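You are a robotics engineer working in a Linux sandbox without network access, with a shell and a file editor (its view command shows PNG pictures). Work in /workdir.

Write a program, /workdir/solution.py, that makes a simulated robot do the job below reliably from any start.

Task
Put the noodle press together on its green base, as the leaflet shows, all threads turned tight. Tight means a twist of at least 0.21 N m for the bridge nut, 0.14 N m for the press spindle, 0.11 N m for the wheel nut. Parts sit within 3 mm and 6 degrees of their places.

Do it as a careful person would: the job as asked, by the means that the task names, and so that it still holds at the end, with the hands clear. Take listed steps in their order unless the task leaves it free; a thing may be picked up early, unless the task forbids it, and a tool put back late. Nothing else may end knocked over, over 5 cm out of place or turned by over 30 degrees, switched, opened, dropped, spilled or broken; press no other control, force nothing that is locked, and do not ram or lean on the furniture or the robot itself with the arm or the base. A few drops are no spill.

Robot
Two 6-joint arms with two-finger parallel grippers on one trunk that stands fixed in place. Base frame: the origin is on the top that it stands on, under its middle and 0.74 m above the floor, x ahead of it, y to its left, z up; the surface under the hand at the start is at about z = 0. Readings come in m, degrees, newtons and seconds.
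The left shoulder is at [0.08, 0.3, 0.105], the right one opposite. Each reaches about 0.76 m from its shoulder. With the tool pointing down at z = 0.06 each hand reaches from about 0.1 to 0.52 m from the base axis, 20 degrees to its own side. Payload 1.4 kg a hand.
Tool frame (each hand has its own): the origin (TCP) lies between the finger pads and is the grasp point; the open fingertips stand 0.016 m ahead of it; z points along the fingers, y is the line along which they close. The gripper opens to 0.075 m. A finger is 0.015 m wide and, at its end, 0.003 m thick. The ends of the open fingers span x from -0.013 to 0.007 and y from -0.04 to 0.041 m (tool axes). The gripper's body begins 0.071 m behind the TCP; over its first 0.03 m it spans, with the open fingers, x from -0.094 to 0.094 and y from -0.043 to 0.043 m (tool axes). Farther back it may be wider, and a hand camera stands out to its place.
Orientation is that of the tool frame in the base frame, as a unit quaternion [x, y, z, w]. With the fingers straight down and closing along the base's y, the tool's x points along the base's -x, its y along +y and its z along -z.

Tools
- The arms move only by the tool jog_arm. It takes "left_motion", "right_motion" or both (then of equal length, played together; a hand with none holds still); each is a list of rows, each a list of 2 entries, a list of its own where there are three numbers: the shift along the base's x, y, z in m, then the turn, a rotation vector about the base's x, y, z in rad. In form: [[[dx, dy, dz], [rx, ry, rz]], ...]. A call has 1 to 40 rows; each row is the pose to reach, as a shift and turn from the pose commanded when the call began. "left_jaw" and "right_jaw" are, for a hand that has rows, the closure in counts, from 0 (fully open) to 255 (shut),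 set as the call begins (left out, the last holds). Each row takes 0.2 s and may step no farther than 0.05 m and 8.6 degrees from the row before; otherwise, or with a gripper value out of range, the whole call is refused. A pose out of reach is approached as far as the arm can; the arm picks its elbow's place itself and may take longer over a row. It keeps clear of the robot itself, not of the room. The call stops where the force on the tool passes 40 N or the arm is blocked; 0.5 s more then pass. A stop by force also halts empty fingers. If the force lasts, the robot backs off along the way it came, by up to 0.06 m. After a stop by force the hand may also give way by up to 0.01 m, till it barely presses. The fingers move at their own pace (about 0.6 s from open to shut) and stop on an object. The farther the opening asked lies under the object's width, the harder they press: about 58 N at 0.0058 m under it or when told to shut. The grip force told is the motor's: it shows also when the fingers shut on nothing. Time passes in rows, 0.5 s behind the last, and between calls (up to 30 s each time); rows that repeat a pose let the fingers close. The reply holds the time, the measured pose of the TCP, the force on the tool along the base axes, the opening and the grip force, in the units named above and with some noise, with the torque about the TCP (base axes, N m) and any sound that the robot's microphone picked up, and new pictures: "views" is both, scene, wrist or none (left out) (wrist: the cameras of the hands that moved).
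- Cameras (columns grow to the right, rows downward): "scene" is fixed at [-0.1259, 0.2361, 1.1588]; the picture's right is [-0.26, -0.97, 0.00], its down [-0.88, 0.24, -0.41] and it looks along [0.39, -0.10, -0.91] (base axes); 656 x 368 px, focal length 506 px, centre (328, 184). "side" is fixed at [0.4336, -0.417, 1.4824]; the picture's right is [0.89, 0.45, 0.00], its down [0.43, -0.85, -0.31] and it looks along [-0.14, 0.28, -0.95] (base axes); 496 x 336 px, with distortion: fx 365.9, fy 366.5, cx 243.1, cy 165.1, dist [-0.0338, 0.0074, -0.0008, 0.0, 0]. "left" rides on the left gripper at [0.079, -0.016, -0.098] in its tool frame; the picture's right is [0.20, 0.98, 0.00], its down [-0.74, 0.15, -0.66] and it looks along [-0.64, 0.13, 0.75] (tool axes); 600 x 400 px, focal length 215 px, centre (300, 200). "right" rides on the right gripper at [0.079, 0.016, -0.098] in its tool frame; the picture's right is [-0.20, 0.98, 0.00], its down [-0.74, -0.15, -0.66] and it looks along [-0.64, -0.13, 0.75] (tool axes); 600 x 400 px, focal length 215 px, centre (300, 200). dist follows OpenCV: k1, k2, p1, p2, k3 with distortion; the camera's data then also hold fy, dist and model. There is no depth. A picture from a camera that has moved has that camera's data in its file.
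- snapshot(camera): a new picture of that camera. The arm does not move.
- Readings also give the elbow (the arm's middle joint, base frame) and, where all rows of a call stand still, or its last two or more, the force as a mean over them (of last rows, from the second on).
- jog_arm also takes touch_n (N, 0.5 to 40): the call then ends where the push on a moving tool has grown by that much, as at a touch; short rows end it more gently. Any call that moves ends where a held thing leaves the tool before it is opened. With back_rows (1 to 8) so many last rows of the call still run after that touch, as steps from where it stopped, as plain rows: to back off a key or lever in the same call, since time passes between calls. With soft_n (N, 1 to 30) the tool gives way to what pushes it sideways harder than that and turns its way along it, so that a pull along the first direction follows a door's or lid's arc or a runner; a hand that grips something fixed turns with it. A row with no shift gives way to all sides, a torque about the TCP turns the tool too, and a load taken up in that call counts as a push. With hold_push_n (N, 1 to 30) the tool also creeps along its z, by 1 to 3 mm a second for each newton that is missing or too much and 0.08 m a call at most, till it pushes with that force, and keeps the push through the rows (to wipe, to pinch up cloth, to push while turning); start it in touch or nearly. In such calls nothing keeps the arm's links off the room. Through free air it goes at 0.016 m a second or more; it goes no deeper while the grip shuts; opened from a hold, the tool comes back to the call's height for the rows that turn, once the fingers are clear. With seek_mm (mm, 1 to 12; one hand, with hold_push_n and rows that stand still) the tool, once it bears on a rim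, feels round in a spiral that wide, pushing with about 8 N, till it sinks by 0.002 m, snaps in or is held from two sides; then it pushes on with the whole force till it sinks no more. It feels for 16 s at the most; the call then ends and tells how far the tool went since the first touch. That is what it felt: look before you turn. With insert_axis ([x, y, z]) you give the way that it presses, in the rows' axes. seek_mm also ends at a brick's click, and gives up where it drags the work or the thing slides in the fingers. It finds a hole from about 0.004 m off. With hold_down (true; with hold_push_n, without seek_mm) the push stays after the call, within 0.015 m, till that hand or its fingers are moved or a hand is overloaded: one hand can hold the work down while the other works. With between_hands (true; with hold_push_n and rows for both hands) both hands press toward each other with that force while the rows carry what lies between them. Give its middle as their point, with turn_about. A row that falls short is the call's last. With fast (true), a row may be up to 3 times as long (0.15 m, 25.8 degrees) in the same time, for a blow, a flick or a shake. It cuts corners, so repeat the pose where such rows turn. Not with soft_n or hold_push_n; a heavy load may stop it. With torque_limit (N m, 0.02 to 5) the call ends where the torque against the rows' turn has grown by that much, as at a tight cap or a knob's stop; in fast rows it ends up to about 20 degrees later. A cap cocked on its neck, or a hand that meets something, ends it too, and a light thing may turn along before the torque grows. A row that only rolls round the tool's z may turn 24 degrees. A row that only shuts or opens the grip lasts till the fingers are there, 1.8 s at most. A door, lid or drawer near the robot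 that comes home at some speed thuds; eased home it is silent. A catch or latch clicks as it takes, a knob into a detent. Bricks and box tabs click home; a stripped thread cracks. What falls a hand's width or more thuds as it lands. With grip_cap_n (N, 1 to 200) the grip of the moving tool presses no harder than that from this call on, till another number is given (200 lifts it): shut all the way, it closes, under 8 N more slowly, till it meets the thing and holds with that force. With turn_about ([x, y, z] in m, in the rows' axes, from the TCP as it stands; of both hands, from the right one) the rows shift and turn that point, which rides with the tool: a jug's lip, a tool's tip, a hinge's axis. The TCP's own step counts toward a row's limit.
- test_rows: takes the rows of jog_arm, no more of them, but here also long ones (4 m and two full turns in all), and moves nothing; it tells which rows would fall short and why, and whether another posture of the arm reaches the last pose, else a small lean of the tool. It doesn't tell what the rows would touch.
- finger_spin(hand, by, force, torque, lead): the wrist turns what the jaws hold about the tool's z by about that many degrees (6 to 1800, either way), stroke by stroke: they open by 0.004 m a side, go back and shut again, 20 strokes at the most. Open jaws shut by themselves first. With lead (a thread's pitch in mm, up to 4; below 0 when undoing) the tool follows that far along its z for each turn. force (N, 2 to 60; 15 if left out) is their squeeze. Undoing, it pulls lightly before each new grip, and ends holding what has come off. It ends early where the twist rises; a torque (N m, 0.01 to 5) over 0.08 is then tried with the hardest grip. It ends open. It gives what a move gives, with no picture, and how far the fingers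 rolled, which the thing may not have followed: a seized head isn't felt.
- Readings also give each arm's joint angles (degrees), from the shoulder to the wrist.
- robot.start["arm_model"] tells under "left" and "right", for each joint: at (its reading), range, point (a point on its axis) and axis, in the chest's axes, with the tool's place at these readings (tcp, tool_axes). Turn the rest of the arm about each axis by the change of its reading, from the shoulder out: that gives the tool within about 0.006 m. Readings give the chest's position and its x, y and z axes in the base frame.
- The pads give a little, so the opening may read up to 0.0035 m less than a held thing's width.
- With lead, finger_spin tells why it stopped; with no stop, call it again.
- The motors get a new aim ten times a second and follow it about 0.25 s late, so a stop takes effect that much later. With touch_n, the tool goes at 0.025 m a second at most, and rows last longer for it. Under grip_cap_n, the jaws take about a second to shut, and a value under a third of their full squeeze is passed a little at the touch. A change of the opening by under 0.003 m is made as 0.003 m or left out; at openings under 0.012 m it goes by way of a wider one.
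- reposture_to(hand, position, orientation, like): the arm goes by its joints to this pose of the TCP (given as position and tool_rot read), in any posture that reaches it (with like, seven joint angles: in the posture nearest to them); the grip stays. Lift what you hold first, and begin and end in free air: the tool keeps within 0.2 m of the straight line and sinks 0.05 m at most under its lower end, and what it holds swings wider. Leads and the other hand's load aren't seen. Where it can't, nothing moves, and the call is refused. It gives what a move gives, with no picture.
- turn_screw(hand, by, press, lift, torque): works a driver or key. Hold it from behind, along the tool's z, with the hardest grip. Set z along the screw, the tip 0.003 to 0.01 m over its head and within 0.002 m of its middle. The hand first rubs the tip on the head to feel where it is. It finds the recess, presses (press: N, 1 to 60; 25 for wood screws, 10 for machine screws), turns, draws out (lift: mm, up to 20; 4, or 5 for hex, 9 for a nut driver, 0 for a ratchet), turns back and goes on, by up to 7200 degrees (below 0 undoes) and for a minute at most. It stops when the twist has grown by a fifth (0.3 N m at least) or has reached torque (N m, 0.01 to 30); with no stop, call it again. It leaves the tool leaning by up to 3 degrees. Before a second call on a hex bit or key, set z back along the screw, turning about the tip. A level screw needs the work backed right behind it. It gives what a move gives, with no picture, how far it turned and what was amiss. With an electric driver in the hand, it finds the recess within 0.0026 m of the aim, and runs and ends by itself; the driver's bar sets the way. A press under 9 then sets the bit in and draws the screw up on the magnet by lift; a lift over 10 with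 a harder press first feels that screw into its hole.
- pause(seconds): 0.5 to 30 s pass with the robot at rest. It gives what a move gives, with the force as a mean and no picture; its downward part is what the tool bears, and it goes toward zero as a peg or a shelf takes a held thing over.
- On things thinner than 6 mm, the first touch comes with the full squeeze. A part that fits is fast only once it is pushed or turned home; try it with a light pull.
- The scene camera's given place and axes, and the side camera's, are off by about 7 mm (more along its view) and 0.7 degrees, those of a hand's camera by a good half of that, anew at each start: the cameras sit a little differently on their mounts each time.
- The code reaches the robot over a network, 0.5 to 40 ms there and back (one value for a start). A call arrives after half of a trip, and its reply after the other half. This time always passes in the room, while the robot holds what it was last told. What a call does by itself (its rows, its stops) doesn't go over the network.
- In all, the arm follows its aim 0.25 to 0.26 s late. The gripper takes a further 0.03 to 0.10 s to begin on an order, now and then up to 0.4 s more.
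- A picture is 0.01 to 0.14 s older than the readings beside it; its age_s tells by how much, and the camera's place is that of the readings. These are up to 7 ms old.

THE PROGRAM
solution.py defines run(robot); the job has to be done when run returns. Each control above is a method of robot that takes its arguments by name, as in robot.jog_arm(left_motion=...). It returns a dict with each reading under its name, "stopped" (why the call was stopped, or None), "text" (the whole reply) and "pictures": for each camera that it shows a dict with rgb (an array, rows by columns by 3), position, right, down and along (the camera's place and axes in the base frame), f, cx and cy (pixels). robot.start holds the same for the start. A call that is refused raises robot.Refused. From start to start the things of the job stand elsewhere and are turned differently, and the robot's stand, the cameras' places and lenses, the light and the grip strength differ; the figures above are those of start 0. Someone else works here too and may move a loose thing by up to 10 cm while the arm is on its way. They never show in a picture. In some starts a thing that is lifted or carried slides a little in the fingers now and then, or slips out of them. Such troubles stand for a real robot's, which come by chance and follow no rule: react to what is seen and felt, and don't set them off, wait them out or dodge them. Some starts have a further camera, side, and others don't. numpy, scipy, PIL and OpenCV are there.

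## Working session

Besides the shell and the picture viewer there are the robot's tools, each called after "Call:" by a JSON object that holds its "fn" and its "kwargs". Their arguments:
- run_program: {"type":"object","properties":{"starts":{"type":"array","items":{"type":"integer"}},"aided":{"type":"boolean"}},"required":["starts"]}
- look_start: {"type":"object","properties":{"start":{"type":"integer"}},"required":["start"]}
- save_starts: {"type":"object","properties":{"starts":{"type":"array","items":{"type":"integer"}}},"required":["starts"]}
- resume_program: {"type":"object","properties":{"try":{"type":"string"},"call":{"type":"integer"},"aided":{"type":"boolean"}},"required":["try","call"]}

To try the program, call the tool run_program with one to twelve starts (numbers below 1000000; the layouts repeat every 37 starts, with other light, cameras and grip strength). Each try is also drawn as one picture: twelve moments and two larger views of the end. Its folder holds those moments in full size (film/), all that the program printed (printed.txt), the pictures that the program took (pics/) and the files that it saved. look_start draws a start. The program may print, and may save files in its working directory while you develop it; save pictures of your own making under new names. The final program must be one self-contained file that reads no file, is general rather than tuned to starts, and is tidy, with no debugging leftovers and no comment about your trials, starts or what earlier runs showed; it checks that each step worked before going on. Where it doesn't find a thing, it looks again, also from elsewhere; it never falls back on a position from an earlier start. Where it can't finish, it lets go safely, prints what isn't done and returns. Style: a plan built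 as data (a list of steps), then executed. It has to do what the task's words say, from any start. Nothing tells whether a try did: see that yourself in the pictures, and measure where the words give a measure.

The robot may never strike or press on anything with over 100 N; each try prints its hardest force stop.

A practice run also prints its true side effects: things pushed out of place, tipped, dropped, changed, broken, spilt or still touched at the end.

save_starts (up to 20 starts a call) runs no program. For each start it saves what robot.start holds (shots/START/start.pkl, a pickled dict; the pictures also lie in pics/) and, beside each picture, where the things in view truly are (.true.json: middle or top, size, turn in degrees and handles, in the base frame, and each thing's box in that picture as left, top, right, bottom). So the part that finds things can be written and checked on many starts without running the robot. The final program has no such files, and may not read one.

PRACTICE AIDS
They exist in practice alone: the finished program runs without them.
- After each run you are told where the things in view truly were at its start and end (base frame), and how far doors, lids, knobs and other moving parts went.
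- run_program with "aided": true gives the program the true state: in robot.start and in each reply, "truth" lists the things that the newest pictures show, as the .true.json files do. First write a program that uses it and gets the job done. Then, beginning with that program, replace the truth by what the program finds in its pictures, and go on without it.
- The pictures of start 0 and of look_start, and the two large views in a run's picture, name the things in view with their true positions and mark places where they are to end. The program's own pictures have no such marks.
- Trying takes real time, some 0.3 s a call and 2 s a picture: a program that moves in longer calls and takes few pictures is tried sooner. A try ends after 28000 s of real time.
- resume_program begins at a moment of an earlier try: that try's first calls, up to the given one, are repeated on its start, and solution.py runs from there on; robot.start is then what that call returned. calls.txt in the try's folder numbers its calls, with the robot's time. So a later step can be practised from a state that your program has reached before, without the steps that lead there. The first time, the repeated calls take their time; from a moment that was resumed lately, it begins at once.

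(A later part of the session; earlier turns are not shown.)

```bash
cd /workdir; for d in runs/026_*; do echo; echo == $d;  grep -vE " look |STATE|FIND$" $d/notes.txt | uniq | cut -c1-190 | sed 's/\[\[/[/; s/  */ /g' | tr '\n' ';' | sed 's/STEP/\nSTEP/g'; done
```

```text
== runs/026_start6
lost [];
STEP 12 bridge nut;37 choose left 46 ;52 !! heard: thud;52 DROPPED from [ 0.35 -0.27 0.1 ];vote -23.5;vote -11.2;60 FOUND [ 0.359 -0.314 0.01 ] [ 0. -0. -1.] [([0.344, -0.462, 0.01], 0, [0.0, 0.02], -144.0), ([0.36, -0.314, 0.01], 180, [0.0, 0.02], 166.0)];60 choose right -132 [ 0.13 -0.52];91 choose right -42 [ 0.34 -0.24];115 choose left 46 ;TAKEN;RESULT [([0.344, -0.462, 0.01], 0, [0.0, 0.02], -144.0), ([0.222, 0.037, 0.01], 0, [0.0, 0.02], -111.0)];
STEP 2 short pillar;148 choose left 58 ;160 DROPPED from [ 0.19 -0.11 0.06];167 FOUND [ 0.194 -0.104 0.027] [ 0. -0. 1.] [([0.53, -0.02, 0.028], 0, [0.0, 0.055], -154.0), ([0.195, -0.104, 0.028], 0, [0.0, 0.055], 84.0)];169 choose left 58 ;TAKEN;RESULT [([0.53, -0.02, 0.028], 0, [0.0, 0.055], -154.0), ([0.263, 0.076, 0.028], 0, [0.0, 0.055], 93.0)];
STEP 16 wheel nut;199 choose right 46 ;210 !! heard: thud;210 DROPPED from [ 0.41 -0.19 0.12];TROUBLE it is nowhere to be seen;
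STEP 8 thrust pad;410 choose right 30 ;421 DROPPED from [ 0.32 -0.51 0.06];427 FOUND [ 0.292 -0.494 0.009] [0. 0. 1.] [];427 choose right 30 ;TAKEN;RESULT [([0.181, 0.003, 0.009], 180, [0.0, 0.018], 16.0)];
STEP 9 tall pillar;453 choose right 45 ;464 !! heard: thud;464 DROPPED from [ 0.42 -0.27 0.1 ];470 FOUND [ 0.418 -0.275 0.05 ] [ 0. -0. 1.] [([0.468, -0.218, 0.05], 0, [0.0, 0.1], -84.0), ([0.419, -0.274, 0.05], 0, [0.0, 0.1], -124.0)];470 choose right 45 ;TAKEN;RESULT [([0.468, -0.218, 0.05], 0, [0.0, 0.1], -84.0), ([0.141, -0.038, 0.05], 0, [0.0, 0.1], -41.0)];
STEP 5 noodle die;496 choose right 15 ;507 DROPPED from [ 0.25 -0.05 0.07];513 FOUND [ 0.259 -0.041 0.007] [-0. 0. 1.] [([0.259, -0.041, 0.007], 0, [0.0, 0.014], 13.0)];513 choose right 15 ;TAKEN;RESULT [([0.22, -0.081, 0.007], 0, [0.0, 0.014], 53.0)];
STEP 6 dough barrel;545 choose right 30 ;556 !! heard: thud;556 DROPPED from [ 0.32 -0.33 0.14];600 FOUND [ 0.167 -0.366 0.025] [0.9 0.44 0.05] [([0.168, -0.366, 0.025], 87, [-0.01, 0.061], 124.0)];601 choose right 48 [ 0.34 -0.24];626 choose right 30 ;TAKEN;RESULT [([0.38, 0.118, 0.03], 0, [0.0, 0.06], -168.0)];
STEP 7 wooden plunger;656 choose right 35 ;664 !! stopped in row 7 (right hand): the held thing left the tool; the commanded pose is now the measured one;TROUBLE it slipped out of the fingers;vote 0.0;vote 36.9;670 FOUND [ 0.22 -0.159 0.02 ] [ 0.05 1. -0. ] [([0.221, -0.16, 0.02], 90, [-0.001, 0.042], -3.0)];672 choose left -42 [0.26 0.28];682 !! stopped in row 5 (left hand): the held thing left the tool; the commanded pose is now the measured one;TROUBLE it slipped out of the fingers;vote 0.0;vote 43.7;690 FOUND [ 0.227 -0.178 0.02 ] [ 0.13 0.99 -0. ] [([0.228, -0.179, 0.02], 90, [-0.007, 0.047], -7.0)];692 choose left -56 [0.22 0.24];720 choose right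 45 ;733 DROPPED from [0.22 0.24 0.06];TROUBLE what was found is something else;TROUBLE it is nowhere to be seen;TROUBLE what was found is something else;END;
== runs/026_start7
lost [];
STEP 7 wooden plunger;38 choose left 35 ;TROUBLE it isn't where it was;vote 25.5;vote 0.0;89 FOUND [0.154 0.245 0.039] [0. 0. 1.] [([0.153, 0.243, 0.04], 0, [0.0, 0.079], 22.0)];92 choose right 45 [0.22 0. ];103 !! stopped in row 7 (right hand): the held thing left the tool; the commanded pose is now the measured one;TROUBLE it slipped out of the fingers;vote -0.0;vote -15.5;113 FOUND [0.159 0.162 0.02 ] [-0.65 -0.76 -0. ] [([0.158, 0.16, 0.02], 90, [-0.006, 0.046], 140.0)];116 choose right -56 [ 0.22 -0.24];145 choose left 45 ;157 !! heard: thud;157 DROPPED from [ 0.31 -0.17 0.11];vote 0.0;vote -25.9;164 FOUND [ 0.308 -0.053 0.02 ] [-0.19 0.98 0. ] [([0.307, -0.056, 0.02], 90, [-0.006, 0.046], -169.0)];164 choose left -56 [0.26 0.08];191 choose left 35 ;TAKEN;RESULT [([0.22, -0.005, 0.04], 0, [0.0, 0.079], 27.0)];
STEP 12 bridge nut;223 choose left 42 ;234 !! heard: thud;234 DROPPED from [ 0.41 -0.02 0.1 ];vote 24.2;vote -0.1;280 FOUND [0.245 0.016 0.01 ] [0. 0. 1.] [([0.301, 0.001, 0.01], 0, [0.0, 0.02], -142.0), ([0.244, 0.014, 0.01], 0, [0.0, 0.02], 118.0)];280 choose left 46 ;TAKEN;RESULT [([0.301, 0.001, 0.01], 0, [0.0, 0.02], -142.0), ([0.26, 0.076, 0.01], 0, [0.0, 0.02], -146.0)];
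STEP 2 short pillar;306 choose left 58 ;317 !! heard: thud;317 DROPPED from [0.33 0.1 0.1 ];323 FOUND [0.37 0.07 0.012] [ 0.76 -0.64 0. ] [([0.369, 0.067, 0.011], 90, [-0.005, 0.028], -130.0), ([0.543, 0.144, 0.028], 0, [0.0, 0.055], 36.0)];323 choose left 138 [ 0.21 -0.26];352 choose right 48 [ 0.34 -0.08];362 !! stops so far: 1 | stopped in row 1 (right hand): the arm was blocked (hand on something outside); the commanded pose is now the measured one;363 !! stops so far: 1;364 !! stops so far: 1;365 !! stops so far: 1;TROUBLE the fingers didn't get it;367 choose right 48 [ 0.34 -0.08];368 !! stops so far: 1;369 !! stops so far: 1;371 !! stops so far: 1;373 !! stops so far: 1;374 !! stops so far: 1;375 !! stops so far: 1;376 !! stops so far: 1;377 !! stops so far: 2 | stopped in row 1 (right hand): the arm was blocked (hand on something outside); the commanded pose is now the measured one;378 !! stops so far: 2;379 !! stops so far: 2;380 !! stops so far: 2;TROUBLE the fingers didn't get it;382 choose right 62 [ 0.16 -0.23];383 !! stops so far: 2;384 !! stops so far: 2;386 !! stops so far: 2;388 !! stops so far: 2;389 !! stops so far: 2;390 !! stops so far: 2;392 !! stops so far: 2;393 !! stops so far: 2;395 !! stops so far: 2;397 !! stops so far: 2;398 !! stops so far: 2;399 !! stops so far: 2;400 !! stops so far: 2;401 !! stops so far: 2;402 !! stops so far: 2;403 !! stops so far: 2;405 !! stops so far: 2;406 !! stops so far: 2;407 choose right 48 [ 0.38 -0.04];408 !! stops so far: 2;409 !! stops so far: 2;411 !! stops so far: 2;413 !! stops so far: 2;414 !! stops so far: 2;415 !! stops so far: 2;416 !! stops so far: 2;417 !! stops so far: 3 | stopped in row 1 (right hand): the arm was blocked (hand on something outside); the commanded pose is now the measured one;418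 !! stops so far: 3;419 !! stops so far: 3;420 !! stops so far: 3;TROUBLE the fingers didn't get it;422 choose right 48 [ 0.34 -0.08];423 !! stops so far: 3;424 !! stops so far: 3;426 !! stops so far: 3;428 !! stops so far: 3;429 !! stops so far: 3;430 !! stops so far: 3;431 !! stops so far: 3;432 !! stops so far: 4 | stopped in row 1 (right hand): the arm was blocked (hand on something outside); the commanded pose is now the measured one;433 !! stops so far: 4;434 !! stops so far: 4;435 !! stops so far: 4;TROUBLE the fingers didn't get it;437 choose right 90 [ 0.16 -0.23];438 !! stops so far: 4;439 !! stops so far: 4;441 !! stops so far: 4;443 !! stops so far: 4;444 !! stops so far: 4;445 !! stops so far: 4;447 !! stops so far: 4;448 !! stops so far: 4;449 !! stops so far: 4;451 !! stops so far: 4;453 !! stops so far: 4;454 !! stops so far: 4;455 !! stops so far: 4;456 !! stops so far: 4;457 !! stops so far: 4;458 !! stops so far: 4;460 !! stops so far: 4;461 !! stops so far: 4;462 !! stops so far: 4;463 choose right 90 [ 0.16 -0.23];464 !! stops so far: 4;465 !! stops so far: 4;467 !! stops so far: 4;469 !! stops so far: 4;470 !! stops so far: 4;471 !! stops so far: 4;473 !! stops so far: 4;474 !! stops so far: 4;475 !! stops so far: 4;477 !! stops so far: 4;479 !! stops so far: 4;480 !! stops so far: 4;481 !! stops so far: 4;482 !! stops so far: 4;483 !! stops so far: 4;484 !! stops so far: 4;485 !! stops so far: 4;487 !! stops so far: 4;488 !! stops so far: 4;489 !! stops so far: 4;490 choose right 90 [ 0.21 -0.26];491 !! stops so far: 4;492 !! stops so far: 4;494 !! stops so far: 4;496 !! stops so far: 4;497 !! stops so far: 4;498 !! stops so far: 4;500 !! stops so far: 4;501 !! stops so far: 4;502 !! stops so far: 4;504 !! stops so far: 4;506 !! stops so far: 4;507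 !! stops so far: 4;508 !! stops so far: 4;509 !! stops so far: 4;510 !! stops so far: 4;511 !! stops so far: 4;512 !! stops so far: 4;514 !! stops so far: 4;515 !! stops so far: 4;516 !! stops so far: 4;517 choose right 48 [ 0.34 -0.04];518 !! stops so far: 4;519 !! stops so far: 4;521 !! stops so far: 4;523 !! stops so far: 4;524 !! stops so far: 4;525 !! stops so far: 4;526 !! stops so far: 4;527 !! stops so far: 5 | stopped in row 1 (right hand): the arm was blocked (hand on something outside); the commanded pose is now the measured one;528 !! stops so far: 5;529 !! stops so far: 5;530 !! stops so far: 5;TROUBLE the fingers didn't get it;532 !! stops so far: 5;
STEP 16 wheel nut;533 choose left 46 ;534 !! stops so far: 5;535 !! stops so far: 5;537 !! stops so far: 5;539 !! stops so far: 5;540 !! stops so far: 5;541 !! stops so far: 5;543 !! stops so far: 5;544 !! heard: thud | stops so far: 5;544 DROPPED from [ 0.22 -0.12 0.11];545 !! stops so far: 5;546 !! stops so far: 5;548 !! stops so far: 5;549 !! stops so far: 5;551 !! stops so far: 5;552 !! stops so far: 5;554 !! stops so far: 5;556 !! stops so far: 5;558 !! stops so far: 5;560 !! stops so far: 5;561 !! stops so far: 5;562 !! stops so far: 5;564 !! stops so far: 5;566 !! stops so far: 5;567 !! stops so far: 5;568 !! stops so far: 5;570 !! stops so far: 5;572 !! stops so far: 5;574 !! stops so far: 5;576 !! stops so far: 5;577 !! stops so far: 5;578 !! stops so far: 5;580 !! stops so far: 5;582 !! stops so far: 5;583 !! stops so far: 5;586 !! stops so far: 5;588 !! stops so far: 5;vote 0.0;vote 23.9;589 FOUND [ 0.082 -0.016 0.012] [ 0.45 -0.89 0. ] [];590 choose right -42 [ 0.22 -0.2 ];591 !! stops so far: 5;592 !! stops so far: 5;594 !! right hand out of reach, approached as far as the arm can: row 3 (row 3: the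 arm would meet the robot's body; short by 0.003 m and 0.0 degrees) | stops so far: 5;596 !! right hand out of reach, approached as far as the arm can: row 2 (row 2: the arm would meet the robot's body; short by 0.01 m and 0.0 degrees) | stops so far: 5;597 !! right hand out of reach, approached as far as the arm can: row 1 (row 1: the arm would meet the robot's body; short by 0.004 m and 0.0 degrees) | stops so far: 5;598 !! right hand out of reach, approached as far as the arm can: row 2 (row 2: the arm would meet the robot's body; short by 0.012 m and 0.0 degrees) | stops so far: 5;599 !! right hand out of reach, approached as far as the arm can: row 1 (row 1: the arm would meet the robot's body; short by 0.003 m and 0.0 degrees) | stops so far: 5;600 !! right hand out of reach, approached as far as the arm can: row 1 (row 1: the arm would meet the robot's body; short by 0.003 m and 0.0 degrees) | stops so far: 5;601 !! stops so far: 5;602 !! stops so far: 5;603 !! stops so far: 5;TROUBLE the fingers didn't get it;606 !! stops so far: 5;607 !! stops so far: 5;608 choose left -90 [0.25 0.56];609 !! stops so far: 5;610 !! stops so far: 5;612 !! stops so far: 5;614 !! stops so far: 5;615 !! stops so far: 5;616 !! stops so far: 5;618 !! heard: thud | stops so far: 5 | stopped in row 40 (left hand): the held thing left the tool; the commanded pose is now the measured one;TROUBLE it slipped out of the fingers;619 !! heard: thud, thud, thud, thud | stops so far: 5;621 !! stops so far: 5;622 !! stops so far: 5;624 !! stops so far: 5;625 !! stops so far: 5;627 !! stops so far: 5;629 !! stops so far: 5;631 !! stops so far: 5;633 !! stops so far: 5;634 !! stops so far: 5;635 !! stops so far: 5;637 !! stops so far: 5;639 !! stops so far: 5;640 !! stops so far: 5;641 !! stops so far: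 5;643 !! stops so far: 5;645 !! stops so far: 5;647 !! stops so far: 5;649 !! stops so far: 5;650 !! stops so far: 5;651 !! stops so far: 5;653 !! stops so far: 5;655 !! stops so far: 5;656 !! stops so far: 5;TROUBLE it is nowhere to be seen;659 !! stops so far: 5;661 !! stops so far: 5;662 !! stops so far: 5;664 !! stops so far: 5;665 !! stops so far: 5;667 !! stops so far: 5;669 !! stops so far: 5;671 !! stops so far: 5;673 !! stops so far: 5;674 !! stops so far: 5;675 !! stops so far: 5;677 !! stops so far: 5;679 !! stops so far: 5;680 !! stops so far: 5;681 !! stops so far: 5;683 !! stops so far: 5;685 !! stops so far: 5;687 !! stops so far: 5;689 !! stops so far: 5;690 !! stops so far: 5;691 !! stops so far: 5;693 !! stops so far: 5;695 !! stops so far: 5;696 !! stops so far: 5;TROUBLE it is nowhere to be seen;699 !! stops so far: 5;701 !! stops so far: 5;702 !! stops so far: 5;704 !! stops so far: 5;705 !! stops so far: 5;707 !! stops so far: 5;709 !! stops so far: 5;711 !! stops so far: 5;713 !! stops so far: 5;714 !! stops so far: 5;715 !! stops so far: 5;717 !! stops so far: 5;719 !! stops so far: 5;720 !! stops so far: 5;721 !! stops so far: 5;723 !! stops so far: 5;725 !! stops so far: 5;727 !! stops so far: 5;729 !! stops so far: 5;730 !! stops so far: 5;731 !! stops so far: 5;733 !! stops so far: 5;735 !! stops so far: 5;736 !! stops so far: 5;TROUBLE it is nowhere to be seen;
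STEP 8 thrust pad;738 choose right 40 [ 0.34 -0.16];739 !! stops so far: 5;740 !! stops so far: 5;742 !! stops so far: 5;744 !! stops so far: 5;745 !! stops so far: 5;746 !! stops so far: 5;747 !! stops so far: 5;748 !! stops so far: 5;749 !! stops so far: 5;750 !! stops so far: 5;752 !! stops so far: 5;753 !! stops so far: 5;755 !! stops so far: 5;757 !! stops so far: 5;758 !! stops so far: 5;759 !! stops so far: 5;760 !! stops so far: 5;761 !! stops so far: 5;762 !! stops so far: 5;763 !! stops so far: 5;764 !! stops so far: 5;765 !! stops so far: 5;766 !! stops so far: 5;768 !! stops so far: 5;768 choose left 30 ;769 !! stops so far: 5;770 !! stops so far: 5;771 !! stops so far: 5;773 !! stops so far: 5;775 !! stops so far: 5;776 !! stops so far: 5;777 !! stops so far: 5;779 !! stops so far: 5;780 !! heard: thud | stops so far: 5;780 DROPPED from [ 0.41 -0.08 0.12];781 !! stops so far: 5;782 !! stops so far: 5;784 !! stops so far: 5;786 !! stops so far: 5;787 FOUND [ 0.368 -0.028 0.01 ] [ 1. 0.02 -0. ] [([0.367, -0.031, 0.01], 90, [-0.004, 0.023], 91.0)];787 choose right 90 [ 0.21 -0.2 ];788 !! stops so far: 5;789 !! stops so far: 5;791 !! stops so far: 5;793 !! stops so far: 5;794 !! stops so far: 5;795 !! stops so far: 5;796 !! stops so far: 5;797 !! stops so far: 5;798 !! stops so far: 5;799 !! stops so far: 5 | stopped in row 6 (right hand): the held thing left the tool; the commanded pose is now the measured one;TROUBLE it slipped out of the fingers;800 !! stops so far: 5;802 !! stops so far: 5;804 !! stops so far: 5;805 FOUND [ 0.427 -0.041 0.01 ] [ 0.97 -0.23 0. ] [([0.426, -0.043, 0.01], 90, [-0.002, 0.021], 77.0)];805 choose left 124 [ 0.26 -0.23];806 !! stops so far: 5;807 !! stops so far: 5;808 !! stops so far: 5;810 !! stops so far: 5;812 !! stops so far: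 5;813 !! stops so far: 5;814 !! stops so far: 5;815 !! stops so far: 5;816 !! stops so far: 5;817 !! stops so far: 5;818 !! stops so far: 5;820 !! stops so far: 5;821 !! stops so far: 5;823 !! stops so far: 5;825 !! stops so far: 5;826 !! stops so far: 5;827 !! stops so far: 5;828 !! stops so far: 5;829 !! stops so far: 5;830 !! stops so far: 5;831 !! stops so far: 5;832 !! stops so far: 5;833 !! stops so far: 5;834 !! stops so far: 5;836 !! stops so far: 5;837 !! stops so far: 5;838 choose right 48 [ 0.38 -0.04];839 !! stops so far: 5;840 !! stops so far: 5;842 !! stops so far: 5;844 !! stops so far: 5;845 !! stops so far: 5;846 !! stops so far: 5;847 !! stops so far: 5;848 !! stops so far: 5;849 !! stops so far: 5;850 !! stops so far: 5;851 !! stops so far: 5;TROUBLE the fingers didn't get it;853 !! stops so far: 5;854 choose left 124 [ 0.26 -0.23];855 !! stops so far: 5;856 !! stops so far: 5;858 !! stops so far: 5;860 !! stops so far: 5;861 !! stops so far: 5;862 !! stops so far: 5;863 !! stops so far: 5;864 !! stops so far: 5;865 !! stops so far: 5;866 !! stops so far: 5;868 !! stops so far: 5;869 !! stops so far: 5;871 !! stops so far: 5;873 !! stops so far: 5;874 !! stops so far: 5;875 !! stops so far: 5;876 !! stops so far: 5;877 !! stops so far: 5;878 !! stops so far: 5;879 !! stops so far: 5;880 !! stops so far: 5;881 !! stops so far: 5;883 !! stops so far: 5;884 !! stops so far: 5;885 choose left 124 [ 0.26 -0.23];886 !! stops so far: 5;887 !! stops so far: 5;889 !! stops so far: 5;891 !! stops so far: 5;892 !! stops so far: 5;893 !! stops so far: 5;894 !! stops so far: 5;896 !! stops so far: 5;897 !! stops so far: 5;899 !! stops so far: 5;901 !! stops so far: 5;902 !! stops so far: 5;903 !! stops so far: 5;904 !! stops so far: 5;905 !! stops so far: 5;906 !!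 stops so far: 5;907 !! stops so far: 5;908 !! stops so far: 5;909 !! stops so far: 5;910 !! stops so far: 5;912 !! stops so far: 5;913 !! stops so far: 5;914 choose left 124 [ 0.26 -0.23];915 !! stops so far: 5;916 !! stops so far: 5;918 !! stops so far: 5;920 !! stops so far: 5;921 !! stops so far: 5;922 !! stops so far: 5;924 !! stops so far: 5;925 !! stops so far: 5;927 !! stops so far: 5;929 !! stops so far: 5;930 !! stops so far: 5;931 !! stops so far: 5;932 !! stops so far: 5;933 !! stops so far: 5;934 !! stops so far: 5;935 !! stops so far: 5;937 !! stops so far: 5;938 !! stops so far: 5;939 choose left 124 [ 0.26 -0.23];940 !! stops so far: 5;941 !! stops so far: 5;943 !! stops so far: 5;945 !! stops so far: 5;946 !! stops so far: 5;947 !! stops so far: 5;949 !! stops so far: 5;950 !! stops so far: 5;952 !! stops so far: 5;954 !! stops so far: 5;955 !! stops so far: 5;956 !! stops so far: 5;957 !! stops so far: 5;958 !! stops so far: 5;959 !! stops so far: 5;960 !! stops so far: 5;961 !! stops so far: 5;962 !! stops so far: 5;963 !! stops so far: 5;965 !! stops so far: 5;966 !! stops so far: 5;967 choose left 124 [ 0.26 -0.23];968 !! stops so far: 5;969 !! stops so far: 5;971 !! stops so far: 5;973 !! stops so far: 5;974 !! stops so far: 5;975 !! stops so far: 5;976 !! stops so far: 5;978 !! stops so far: 5;979 !! stops so far: 5;981 !! stops so far: 5;983 !! stops so far: 5;984 !! stops so far: 5;985 !! stops so far: 5;986 !! stops so far: 5;987 !! stops so far: 5;988 !! stops so far: 5;989 !! stops so far: 5;990 !! stops so far: 5;991 !! stops so far: 5;992 !! stops so far: 5;994 !! stops so far: 5;995 !! stops so far: 5;996 choose left 124 [ 0.26 -0.23];997 !! stops so far: 5;998 !! stops so far: 5;1000 !! stops so far: 5;1002 !! stops so far: 5;1003 !! stops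 so far: 5;1004 !! stops so far: 5;1005 !! stops so far: 5;1006 !! stops so far: 5;1008 !! stops so far: 5;1009 !! stops so far: 5;1011 !! stops so far: 5;1013 !! stops so far: 5;1014 !! stops so far: 5;1015 !! stops so far: 5;1016 !! stops so far: 5;1017 !! stops so far: 5;1018 !! stops so far: 5;1019 !! stops so far: 5;1020 !! stops so far: 5;1022 !! stops so far: 5;TROUBLE no grip suits its place;1023 !! stops so far: 5;1024 choose left 124 [ 0.26 -0.23];1025 !! stops so far: 5;1026 !! stops so far: 5;1028 !! stops so far: 5;1030 !! stops so far: 5;1031 !! stops so far: 5;1032 !! stops so far: 5;1033 !! stops so far: 5;1034 !! stops so far: 5;1035 !! stops so far: 5;1036 !! stops so far: 5;1037 !! stops so far: 5;TROUBLE the fingers didn't get it;1039 !! stops so far: 5;1040 choose right 90 [ 0.21 -0.2 ];1041 !! stops so far: 5;1042 !! stops so far: 5;1044 !! stops so far: 5;1046 !! stops so far: 5;1047 !! stops so far: 5;1048 !! stops so far: 5;1049 !! stops so far: 5;1050 !! stops so far: 5;1052 !! stops so far: 5;1053 !! stops so far: 5;1054 !! stops so far: 5;1056 !! stops so far: 5;1058 !! stops so far: 5;1059 !! stops so far: 5;1060 !! stops so far: 5;1061 !! stops so far: 5;1062 !! stops so far: 5;1063 !! stops so far: 5;1064 !! stops so far: 5;1066 !! stops so far: 5;1067 !! stops so far: 5;1068 !! stops so far: 5;1069 choose right 48 [ 0.38 -0.04];1070 !! stops so far: 5;1071 !! stops so far: 5;1073 !! stops so far: 5;1075 !! stops so far: 5;1076 !! stops so far: 5;1077 !! stops so far: 5;1078 !! stops so far: 5;1079 !! stops so far: 5;1080 !! stops so far: 5;1081 !! stops so far: 5;1082 !! stops so far: 5;TROUBLE the fingers didn't get it;1084 !! stops so far: 5;
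< truncated lines 20-21 >
... far: 5;1191 !! stops so far: 5;1192 !! stops so far: 5;1193 !! stops so far: 5;1195 !! stops so far: 5;RESULT [([0.178, 0.078, 0.007], 0, [0.0, 0.014], 157.0)];1196 !! stops so far: 5;1197 !! stops so far: 5;
STEP 6 dough barrel;1198 choose left 30 ;1199 !! stops so far: 5;1200 !! stops so far: 5;1202 !! stops so far: 5;1204 !! stops so far: 5;1205 !! stops so far: 5;1206 !! stops so far: 5;1208 !! stops so far: 5;1209 !! stops so far: 5;1209 DROPPED from [0.21 0.31 0.05];1210 !! stops so far: 5;1212 !! stops so far: 5;1213 !! stops so far: 5;1215 !! stops so far: 5;1216 !! stops so far: 5;1218 !! stops so far: 5;1220 !! stops so far: 5;1222 !! stops so far: 5;1224 !! stops so far: 5;1225 !! stops so far: 5;1226 !! stops so far: 5;1228 !! stops so far: 5;1230 !! stops so far: 5;1231 !! stops so far: 5;1232 !! stops so far: 5;1234 !! stops so far: 5;1236 !! stops so far: 5;1238 !! stops so far: 5;1240 !! stops so far: 5;1241 !! stops so far: 5;1242 !! stops so far: 5;1244 !! stops so far: 5;1246 !! stops so far: 5;1247 !! stops so far: 5;TROUBLE it is nowhere to be seen;1250 !! stops so far: 5;1252 !! stops so far: 5;1253 !! stops so far: 5;1255 !! stops so far: 5;1256 !! stops so far: 5;1258 !! stops so far: 5;1260 !! stops so far: 5;1262 !! stops so far: 5;1264 !! stops so far: 5;1265 !! stops so far: 5;1266 !! stops so far: 5;1268 !! stops so far: 5;1270 !! stops so far: 5;1271 !! stops so far: 5;1272 !! stops so far: 5;1274 !! stops so far: 5;1276 !! stops so far: 5;1278 !! stops so far: 5;1280 !! stops so far: 5;1281 !! stops so far: 5;1282 !! stops so far: 5;1284 !! stops so far: 5;1286 !! stops so far: 5;1287 !! stops so far: 5;TROUBLE it is nowhere to be seen;1290 !! stops so far: 5;1292 !! stops so far: 5;1293 !! stops so far: 5;1295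 !! stops so far: 5;1296 !! stops so far: 5;1298 !! stops so far: 5;1300 !! stops so far: 5;1302 !! stops so far: 5;1304 !! stops so far: 5;1305 !! stops so far: 5;1306 !! stops so far: 5;1308 !! stops so far: 5;1310 !! stops so far: 5;1311 !! stops so far: 5;1312 !! stops so far: 5;1314 !! stops so far: 5;1316 !! stops so far: 5;1318 !! stops so far: 5;1320 !! stops so far: 5;1321 !! stops so far: 5;1322 !! stops so far: 5;1324 !! stops so far: 5;1326 !! stops so far: 5;1327 !! stops so far: 5;TROUBLE it is nowhere to be seen;1330 !! stops so far: 5;1332 !! stops so far: 5;1333 !! stops so far: 5;1335 !! stops so far: 5;1336 !! stops so far: 5;1338 !! stops so far: 5;1340 !! stops so far: 5;1342 !! stops so far: 5;1344 !! stops so far: 5;1345 !! stops so far: 5;1346 !! stops so far: 5;1348 !! stops so far: 5;1350 !! stops so far: 5;1351 !! stops so far: 5;1352 !! stops so far: 5;1354 !! stops so far: 5;1356 !! stops so far: 5;1358 !! stops so far: 5;1360 !! stops so far: 5;1361 !! stops so far: 5;1362 !! stops so far: 5;1364 !! stops so far: 5;1366 !! stops so far: 5;1367 !! stops so far: 5;TROUBLE it is nowhere to be seen;1370 !! stops so far: 5;1372 !! stops so far: 5;1373 !! stops so far: 5;1375 !! stops so far: 5;1376 !! stops so far: 5;1378 !! stops so far: 5;1380 !! stops so far: 5;1382 !! stops so far: 5;1384 !! stops so far: 5;1385 !! stops so far: 5;1386 !! stops so far: 5;1388 !! stops so far: 5;1390 !! stops so far: 5;1391 !! stops so far: 5;1392 !! stops so far: 5;1394 !! stops so far: 5;1396 !! stops so far: 5;1398 !! stops so far: 5;1400 !! stops so far: 5;1401 !! stops so far: 5;1402 !! stops so far: 5;1404 !! stops so far: 5;1406 !! stops so far: 5;1407 !! stops so far: 5;TROUBLE it is nowhere to be seen;END;
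== runs/026_start8
lost [];
STEP 6 dough barrel;37 choose right 45 ;49 !! heard: thud;49 DROPPED from [ 0.38 -0.34 0.12];TROUBLE it is nowhere to be seen;
STEP 7 wooden plunger;249 choose left 35 ;260 DROPPED from [ 0.28 -0.05 0.06];vote 0.0;vote -35.4;270 FOUND [0.236 0.029 0.02 ] [-0.48 0.88 0. ] [([0.234, 0.028, 0.02], 90, [-0.005, 0.046], 29.0)];270 choose left -42 [ 0.14 -0.04];302 choose left 35 ;TAKEN;RESULT [([0.259, -0.001, 0.04], 0, [0.0, 0.079], -150.0)];
STEP 12 bridge nut;329 choose left 42 ;341 !! heard: thud;341 DROPPED from [0.5 0.12 0.16];vote 15.6;vote 16.2;347 FOUND [0.482 0.129 0.014] [ 1. -0.08 0. ] [([0.48, 0.127, 0.014], 88, [-0.006, 0.033], -96.0), ([0.623, -0.123, 0.01], 0, [0.0, 0.02], 163.0)];347 choose left 124 [ 0.18 -0.23];375 choose right 48 [ 0.3 -0.08];TROUBLE it can't be set down as it is held;TAKEN;RESULT [([0.299, -0.079, 0.01], 0, [0.0, 0.02], -85.0), ([0.623, -0.123, 0.01], 0, [0.0, 0.02], 163.0)];
STEP 2 short pillar;404 choose right 58 [0.18 0. ];434 choose left 58 ;448 DROPPED from [0.18 0. 0.05];456 FOUND [0.156 0.043 0.012] [ 0.54 -0.84 0. ] [([0.259, -0.238, 0.028], 0, [0.0, 0.055], 8.0), ([0.153, 0.042, 0.011], 90, [-0.003, 0.026], 33.0)];458 choose right -56 [ 0.26 -0.12];BASE SOUGHT 1.0 [0.363 0.15 ];493 FOUND [ 0.289 -0.141 0.012] [ 0.77 -0.63 0. ] [([0.259, -0.238, 0.028], 0, [0.0, 0.055], 8.0), ([0.287, -0.142, 0.011], 90, [-0.003, 0.026], 51.0)];493 choose right 90 [ 0.22 -0.33];520 choose right 48 [0.18 0. ];TROUBLE the fingers didn't get it;535 choose right 90 [ 0.22 -0.33];562 choose right 48 [0.18 0. ];TROUBLE the fingers didn't get it;577 choose right 90 [ 0.22 -0.33];604 choose right 90 [ 0.22 -0.33];630 choose right 90 [ 0.22 -0.33];656 choose right 90 [ 0.22 -0.33];684 choose right 90 [ 0.22 -0.33];710 choose right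 90 [ 0.22 -0.33];TROUBLE no grip suits its place;737 choose right 90 [ 0.22 -0.33];767 choose right 90 [ 0.22 -0.33];794 choose right 90 [ 0.22 -0.33];821 choose right 90 [ 0.22 -0.33];848 choose right 90 [ 0.22 -0.33];875 choose right 90 [ 0.22 -0.33];TROUBLE no grip suits its place;903 choose right 90 [ 0.22 -0.33];930 choose right 90 [ 0.22 -0.33];956 choose right 90 [ 0.22 -0.33];984 choose right 90 [ 0.22 -0.33];1010 choose right 90 [ 0.22 -0.33];1038 choose right 90 [ 0.22 -0.33];TROUBLE no grip suits its place;
STEP 16 wheel nut;1066 choose left 46 ;1077 !! heard: thud;1077 DROPPED from [ 0.24 -0.09 0.09];vote 35.2;vote 9.7;1084 FOUND [ 0.242 -0.088 0.008] [ 0. -0. 1.] [];1084 choose left 46 ;TAKEN;RESULT [];
STEP 8 thrust pad;1111 choose right 50 ;1127 !! heard: thud;1127 DROPPED from [ 0.56 -0.04 0.12];1134 FOUND [ 0.646 -0.051 0.009] [0. 0. 1.] [];1134 choose right 50 ;TAKEN;RESULT [];
STEP 9 tall pillar;1158 choose left 45 ;1169 !! heard: thud;1169 DROPPED from [0.46 0.08 0.19];TROUBLE what was found is something else;TROUBLE it is nowhere to be seen;TROUBLE what was found is something else;TROUBLE it is nowhere to be seen;TROUBLE what was found is something else;
STEP 5 noodle die;1273 choose left 15 ;1283 DROPPED from [ 0.37 -0.06 0.04];1290 FOUND [ 0.369 -0.061 0.007] [0. 0. 1.] [];1290 choose left 15 ;TAKEN;RESULT [];END;
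== runs/026_start9
lost [];
STEP 5 noodle die;37 choose right 30 ;49 DROPPED from [ 0.6 -0.32 0.05];95 FOUND [ 0.604 -0.32 0.007] [ 0. -0. 1.] [([0.606, -0.32, 0.007], 0, [0.0, 0.014], -126.0)];95 choose right 30 ;TAKEN;RESULT [([0.222, 0.002, 0.007], 0, [0.0, 0.014], -60.0)];
STEP 6 dough barrel;126 choose right 30 ;137 !! heard: thud;137 DROPPED from [ 0.32 -0.36 0.13];181 FOUND [ 0.146 -0.271 0.027] [1. 0.08 0.02] [([0.149, -0.272, 0.025], 87, [-0.01, 0.061], 87.0)];182 choose right 62 [0.3 0.24];BASE SOUGHT 0.1 [0.359 0. ];208 choose left 30 ;TAKEN;RESULT [([0.22, -0.121, 0.03], 0, [0.0, 0.06], 10.0)];
STEP 7 wooden plunger;234 choose right 35 ;247 !! heard: thud;247 DROPPED from [ 0.37 -0.14 0.17];vote 0.0;vote 11.5;254 FOUND [ 0.452 -0.149 0.02 ] [ 0.99 0.15 -0. ] [([0.453, -0.148, 0.02], 90, [-0.008, 0.049], -81.0)];254 choose right 138 [ 0.17 -0.54];282 choose right 62 [0.14 0.04];310 choose left 35 ;TAKEN;RESULT [([0.301, 0.159, 0.04], 0, [0.0, 0.079], -25.0)];
STEP 12 bridge nut;335 choose right 46 ;345 DROPPED from [ 0.57 -0.18 0.04];vote 18.9;vote 20.6;351 FOUND [ 0.565 -0.183 0.01 ] [-0. -0. 1.] [([0.567, -0.182, 0.01], 0, [0.0, 0.02], 54.0), ([0.242, -0.2, 0.01], 0, [0.0, 0.02], 152.0)];351 choose right 42 ;TAKEN;RESULT [([0.341, -0.16, 0.01], 0, [0.0, 0.02], 141.0), ([0.242, -0.2, 0.01], 0, [0.0, 0.02], 152.0)];
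STEP 2 short pillar;381 choose left 58 ;396 !! heard: thud;396 DROPPED from [0.47 0.02 0.13];403 FOUND [0.527 0.015 0.012] [ 1. -0.09 0. ] [([0.528, 0.015, 0.011], 90, [-0.003, 0.026], -95.0), ([0.167, -0.046, 0.028], 0, [0.0, 0.055], -61.0)];403 choose left 124 [0.23 0.42];430 choose left 48 [0.5 0.04];TROUBLE the fingers didn't get it;445 choose left 48 [ 0.14 -0.12];TROUBLE the fingers didn't get it;460 choose left 90 [0.23 0.42];485 choose left 90 [0.23 0.42];512 choose left 90 [0.23 0.42];536 choose left 90 [0.23 0.42];563 choose left 90 [0.23 0.42];588 choose left 90 [0.23 0.42];TROUBLE no grip suits its place;612 choose left 90 [0.23 0.42];636 choose left 90 [0.23 0.42];660 choose left 90 [0.23 0.42];684 choose left 90 [0.23 0.42];710 choose left 90 [0.23 0.42];737 choose left 90 [0.23 0.42];TROUBLE no grip suits its place;765 choose left 90 [0.23 0.42];792 choose left 90 [0.23 0.42];816 choose left 90 [0.23 0.42];843 choose left 90 [0.23 0.42];868 choose left 90 [0.23 0.42];895 choose left 90 [0.23 0.42];TROUBLE no grip suits its place;
STEP 16 wheel nut;919 choose right 46 ;930 DROPPED from [ 0.43 -0.31 0.12];vote -37.5;vote -12.9;936 FOUND [ 0.393 -0.27 0.008] [ 0. -0. -1.] [];936 choose right -132 [ 0.22 -0.41];vote 32.8;vote 11.4;968 FOUND [ 0.209 -0.429 0.008] [-0. -0. 1.] [];969 choose right 42 ;TAKEN;RESULT [];
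STEP 8 thrust pad;1001 choose left 30 ;1016 !! heard: thud;1016 DROPPED from [ 0.19 -0.19 0.1 ];1025 FOUND [ 0.214 -0.306 0.009] [-0. -0. 1.] [];1027 choose right 30 ;TAKEN;RESULT [([0.501, 0.001, 0.009], 180, [0.0, 0.018], -45.0)];
STEP 9 tall pillar;1058 choose right 55 ;1069 !! heard: thud, thud;1069 DROPPED from [ 0.51 -0.21 0.18];1113 FOUND [ 0.579 -0.152 0.012] [0.8 0.59 0. ] [([0.466, -0.182, 0.05], 0, [0.0, 0.1], -88.0), ([0.581, -0.151, 0.011], 90, [-0.003, 0.026], -53.0)];1113 choose right 124 [ 0.28 -0.4 ];1144 choose right 62 [ 0.38 -0.2 ];1172 choose right 55 ;TAKEN;RESULT [([0.466, -0.182, 0.05], 0, [0.0, 0.1], -88.0), ([0.382, -0.2, 0.05], 0, [0.0, 0.1], -132.0)];END;
```

```bash
cd /workdir; ls; wc -l src/*; cat dev/harness.py; cat dev/exp.py; cat dev/devsol.py; cat dev/build.sh
```

```text
cache
dev
pics
runs
shots
solution.py
src
src_018
src_024
start0
tab.py
v
    23 src/00_head.py
   153 src/10_geom.py
   224 src/20_shapes.py
   525 src/30_vision.py
   347 src/40_find.py
   257 src/50_motion.py
   276 src/60_plan.py
   148 src/65_berth.py
   453 src/70_job.py
  2406 total
import pickle, sys, os, time, io, traceback
import lib
from lib import *
np.set_printoptions(suppress=True,linewidth=200)
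Job.wanted=None;Job.views=[]
class Rec:
    def __init__(s,robot,n=0): s.robot=robot;s.n=n;s.log=[];s.start=robot.start;s.Refused=robot.Refused;s.truth=robot.start.get('truth');s.last=robot.start
    def __getattr__(s,name):
        if name.startswith('__'): raise AttributeError(name)
        def call(**k):
            t=time.time();r=getattr(s.robot,name)(**k);s.n+=1;r['wall']=(t,time.time()-t)
            if r.get('pictures') and 'truth' in r: s.truth=r['truth']
            if 'time' in r: s.last=r
            if name=='jog_arm' and extra(r) and not r['pictures']: note(s.n,'!!',extra(r)[:200])
            with open('log.pkl','ab') as f: pickle.dump((s.n,name,k,{a:b for a,b in r.items() if a!='pictures'}),f)
            return r
        return call
class P(pickle.Pickler):
    def persistent_id(s,o): return 'robot' if isinstance(o,Rec) or (isinstance(o,type) and o.__name__=='Refused') else None
class U(pickle.Unpickler):
    robot=None
    def persistent_load(s,i): return s.robot
def dump(o,f):
    with open(f,'wb') as g: P(g).dump(o)
def undump(f,robot=None):
    u=U(open(f,'rb'));u.robot=robot;return u.load()
def readlog(d):
    f=open(f'/workdir/runs/{d}/log.pkl','rb');o=[]
    while True:
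        try:o.append(pickle.load(f))
        except EOFError: return o
def note(*a):
    with open('notes.txt','a') as f: print(*a,file=f)
def mm(v): return (np.asarray(v)*1000).round(1)
def six(s): return np.r_[s[:3]*1000,s[3:]/DEG].round(1)
def slim(v):
    import copy
    u=copy.copy(v);u.white=np.float32(v.raw.reshape(-1,3).max(0)/v.rgb.reshape(-1,3).max(0));u.rgb=u.open=None;return u
def fat(w,v):
    v.develop(v.white);v.mask_gripper(w.mount(v.camera) if v.camera in SIDE else None);return v
def dumpviews(s,views,name):
    k=s.world.kept,getattr(s,'views',[]);s.world.kept=s.views=[];dump((s,[slim(v) for v in views]),name);s.world.kept,s.views=k
def loadviews(f):
    j,V=undump(f);return j,[fat(j.world,v) for v in V]
def wrap_method(cls,name,after=None,before=None):
    old=getattr(cls,name)
    def new(s,*a,**k):
        if before: before(s,*a)
        r=old(s,*a,**k)
        if after: after(s,r,*a)
        return r
    setattr(cls,name,new)
def say(b,tag):
    arm=b.arm;r=arm.reply;h=arm.hand
    note(arm.robot.n,tag,mm(b.offset),round(b.swung/DEG),r[h+'_force'],r[h+'_torque'][2],mm(r[h+'_gripper_width']),r[h+'_finger_force'])
def tilt(hold): return round(np.degrees(np.arccos(-hold.pose[2,2]))*-np.sign(hold.pose[2,0]+1e-9))
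def trace():
    lib.print=lambda *a:note('TROUBLE',*a)
    old=Job.study
    def study(s,views):
        n=s.robot.n;dumpviews(s,views,f'look{n:04d}.pkl');f=getattr(s,'focus',None);b=f and s.world.local(f);A={t:(t.anchor,s.world.local(t)) for t in s.world.things}
        r=old(s,views);M=[(t.kind,mm((s.world.local(t)-A[t][1])[:2,3]).tolist()) for t in A if t is not f and length((s.world.local(t)-A[t][1])[:3,3])>0.006]
        note(n,'look',''.join(v.camera[0] for v in views),'sup %.2f'%r.get(f,-1),'base %.2f'%r.get(s.world.the('base'),-1),f and six(step_between(b,s.world.local(f))),'ALT' if f and A[f][0] is not f.anchor else '',*(['OTHERS',M] if M else []))
        return r
    Job.study=study
    om=lib.map_table
    def mt(w,V):
        j=Job.__new__(Job);j.world=w;dumpviews(j,V,'survey.pkl');return om(w,V)
    lib.map_table=mt
    wrap_method(Job,'survey',lambda s,r:(note('lost',[t.kind for t in s.world.things if t.lost]),save(s,'survey')))
    wrap_method(Job,'do',lambda s,r,step:(note('PLACED',step.kind,[t for t in tr(s,step.kind) if t[2][0]>0.01]),save(s,'done %d'%PLAN.index(step))),lambda s,step:note('STEP',PLAN.index(step),step.kind))
    for m in ('take','fit','screw'): wrap_method(Job,m,None,lambda s,step,thing,*a:setattr(s,'focus',thing))
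    wrap_method(Job,'screw',None,lambda s,*a:save(s,'screw'))
    wrap_method(Job,'find',lambda s,r,t:note(s.robot.n,'FOUND',middle_of(t.kind,s.world.pose(t)).round(3),s.world.pose(t)[:3,2].round(2),tr(s,t.kind)),lambda s,t:(note(s.robot.n,'FIND'),save(s,'find')))
    wrap_method(Job,'pick',lambda s,r,t,x:save(s,'picked %.1f'%mm(s.arms[x.hand].opening)),lambda s,t,x:note(s.robot.n,'choose',x.hand,tilt(x.hold),'' if x.goal is None else x.goal[:2,3].round(2)))
    wrap_method(Berth,'insert',lambda b,r,*a:say(b,'inserted'))
    wrap_method(Berth,'key',lambda b,r:say(b,'keyed'))
    wrap_method(Berth,'start_thread',lambda b,r:say(b,'pulled'))
    wrap_method(Berth,'tighten',lambda b,r,*a:say(b,'TIGHT %.0f'%(r/DEG)),lambda b,*a:note('stroke',b.arm.hand,tilt(b.arm.hold),round(b.stroke/DEG)))
    wrap_method(Berth,'swing',lambda b,r,a,e,*x:a==0 and -e<b.stroke and note(b.arm.robot.n,'twist %.2f'%b.arm.read('torque')[2],b.arm.read('finger_force')))
    wrap_method(Berth,'feel',lambda b,r:say(b,'FELT %s'%mm(b.heights)),lambda b:say(b,'FEEL %s'%mm(b.heights)))
    wrap_method(Berth,'withdraw',lambda b,r:say(b,'WITHDRAWN %s'%r))
    wrap_method(Job,'tow',None,lambda s,t,x:note(s.robot.n,'TOW',x.hand,s.world.pose(t)[:2,3].round(3),x.goal[:2,3].round(3)))
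    wrap_method(Job,'find_on_base',lambda s,r,st,t:note(s.robot.n,'ON BASE',not t.lost,t.fitted,s.world.pose(t)[:3,3].round(3),tr(s,t.kind)))
    omv=lib.mark_vote
    def mv(*a): r=omv(*a);note('vote %.1f'%r);return r
    lib.mark_vote=mv
    ob=lib.follow_base
    def fb(w,*a): r=ob(w,*a);note('BASE SOUGHT',mm(r),w.pose(w.the('base'))[:2,3].round(3));return r
    lib.follow_base=fb
def save(job,tag):
    k=job.views;job.views=[];dump(job,f'state{job.robot.n:04d}.pkl');job.views=k;note(job.robot.n,'STATE',tag,'t=%.0f'%job.robot.last['time'])
def resume(robot,d,n):
    r=Rec(robot,n);job=undump(f'/workdir/runs/{d}/state{n:04d}.pkl',r);job.mishaps=Trouble,robot.Refused,np.linalg.LinAlgError;trace();return job
def tr(job,kind):
    return [(t['centre'],t['tilt'],t['foot_top_z'],t['yaw']) for t in (job.robot.truth or []) if t['name']==kind]
def extra(r):
    return ' | '.join(l for l in r['text'].split('\n') if not l.startswith(('time','left_','right_','chest','left joints','right joints')))
def guarded(f):
    def run(robot):
        try: f(robot)
        except Exception: note(traceback.format_exc()[-900:])
    return run
from harness import *
@guarded
def whole(robot):
    trace();lib.run(Rec(robot));note('END')
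class Seat: pass
def drop(job,thing,rnd,to):
    arm=job.arms[thing.holder];w=job.world
    q1=mirrored(arm.hand,PARK);way=arm.space().way(arm.aim,arm.joints(Berth(arm,thing,to.copy,.03,False).tool(0.2)))
    q=np.vstack([paced(arm.hand,np.linspace(a,b,40),0.8) for a,b in zip(way,way[1:])]);k=min(rnd.integers(0,6),len(q)-3)
    if k>0: arm.follow(q[:k])
    arm.held=None;at=w.pose(thing)[:3,3];arm.follow(q[k:k+3],opening=min(arm.opening+0.006,.075));w.lose(thing);note(job.robot.n,'DROPPED from',at.round(2))
def drops(table):
  @guarded
  def run(robot):
    trace();job=Job(Rec(robot));job.survey();s=int(os.getcwd().split('start')[-1]);w=job.world;rnd=np.random.default_rng(s)
    for i in table(s):
        step=PLAN[i]._replace(on='base');note('STEP',i,step.kind)
        C=[t for t in w.things if t.kind==step.kind];thing=C[rnd.integers(len(C))];job.wanted=thing;job.ruled_out=[];job.failed_grips=[];dropped=False
        for k in range(5):
            try:
                if not thing.holder: job.take(step,thing)
                if not dropped: dropped=True;drop(job,thing,rnd,job.seat_pose(step));job.take(step,thing)
                note('TAKEN');job.set_down(job.arms[thing.holder]);note('RESULT',tr(job,step.kind));break
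            except job.mishaps as t: note('TROUBLE',t)
        job.leave()
    note('END')
  return run
import sys; sys.path.insert(0,'/workdir/dev')
from exp import *
run = whole
#!/bin/bash
cd /workdir; cat src/[0-9]*.py > dev/lib.py
```

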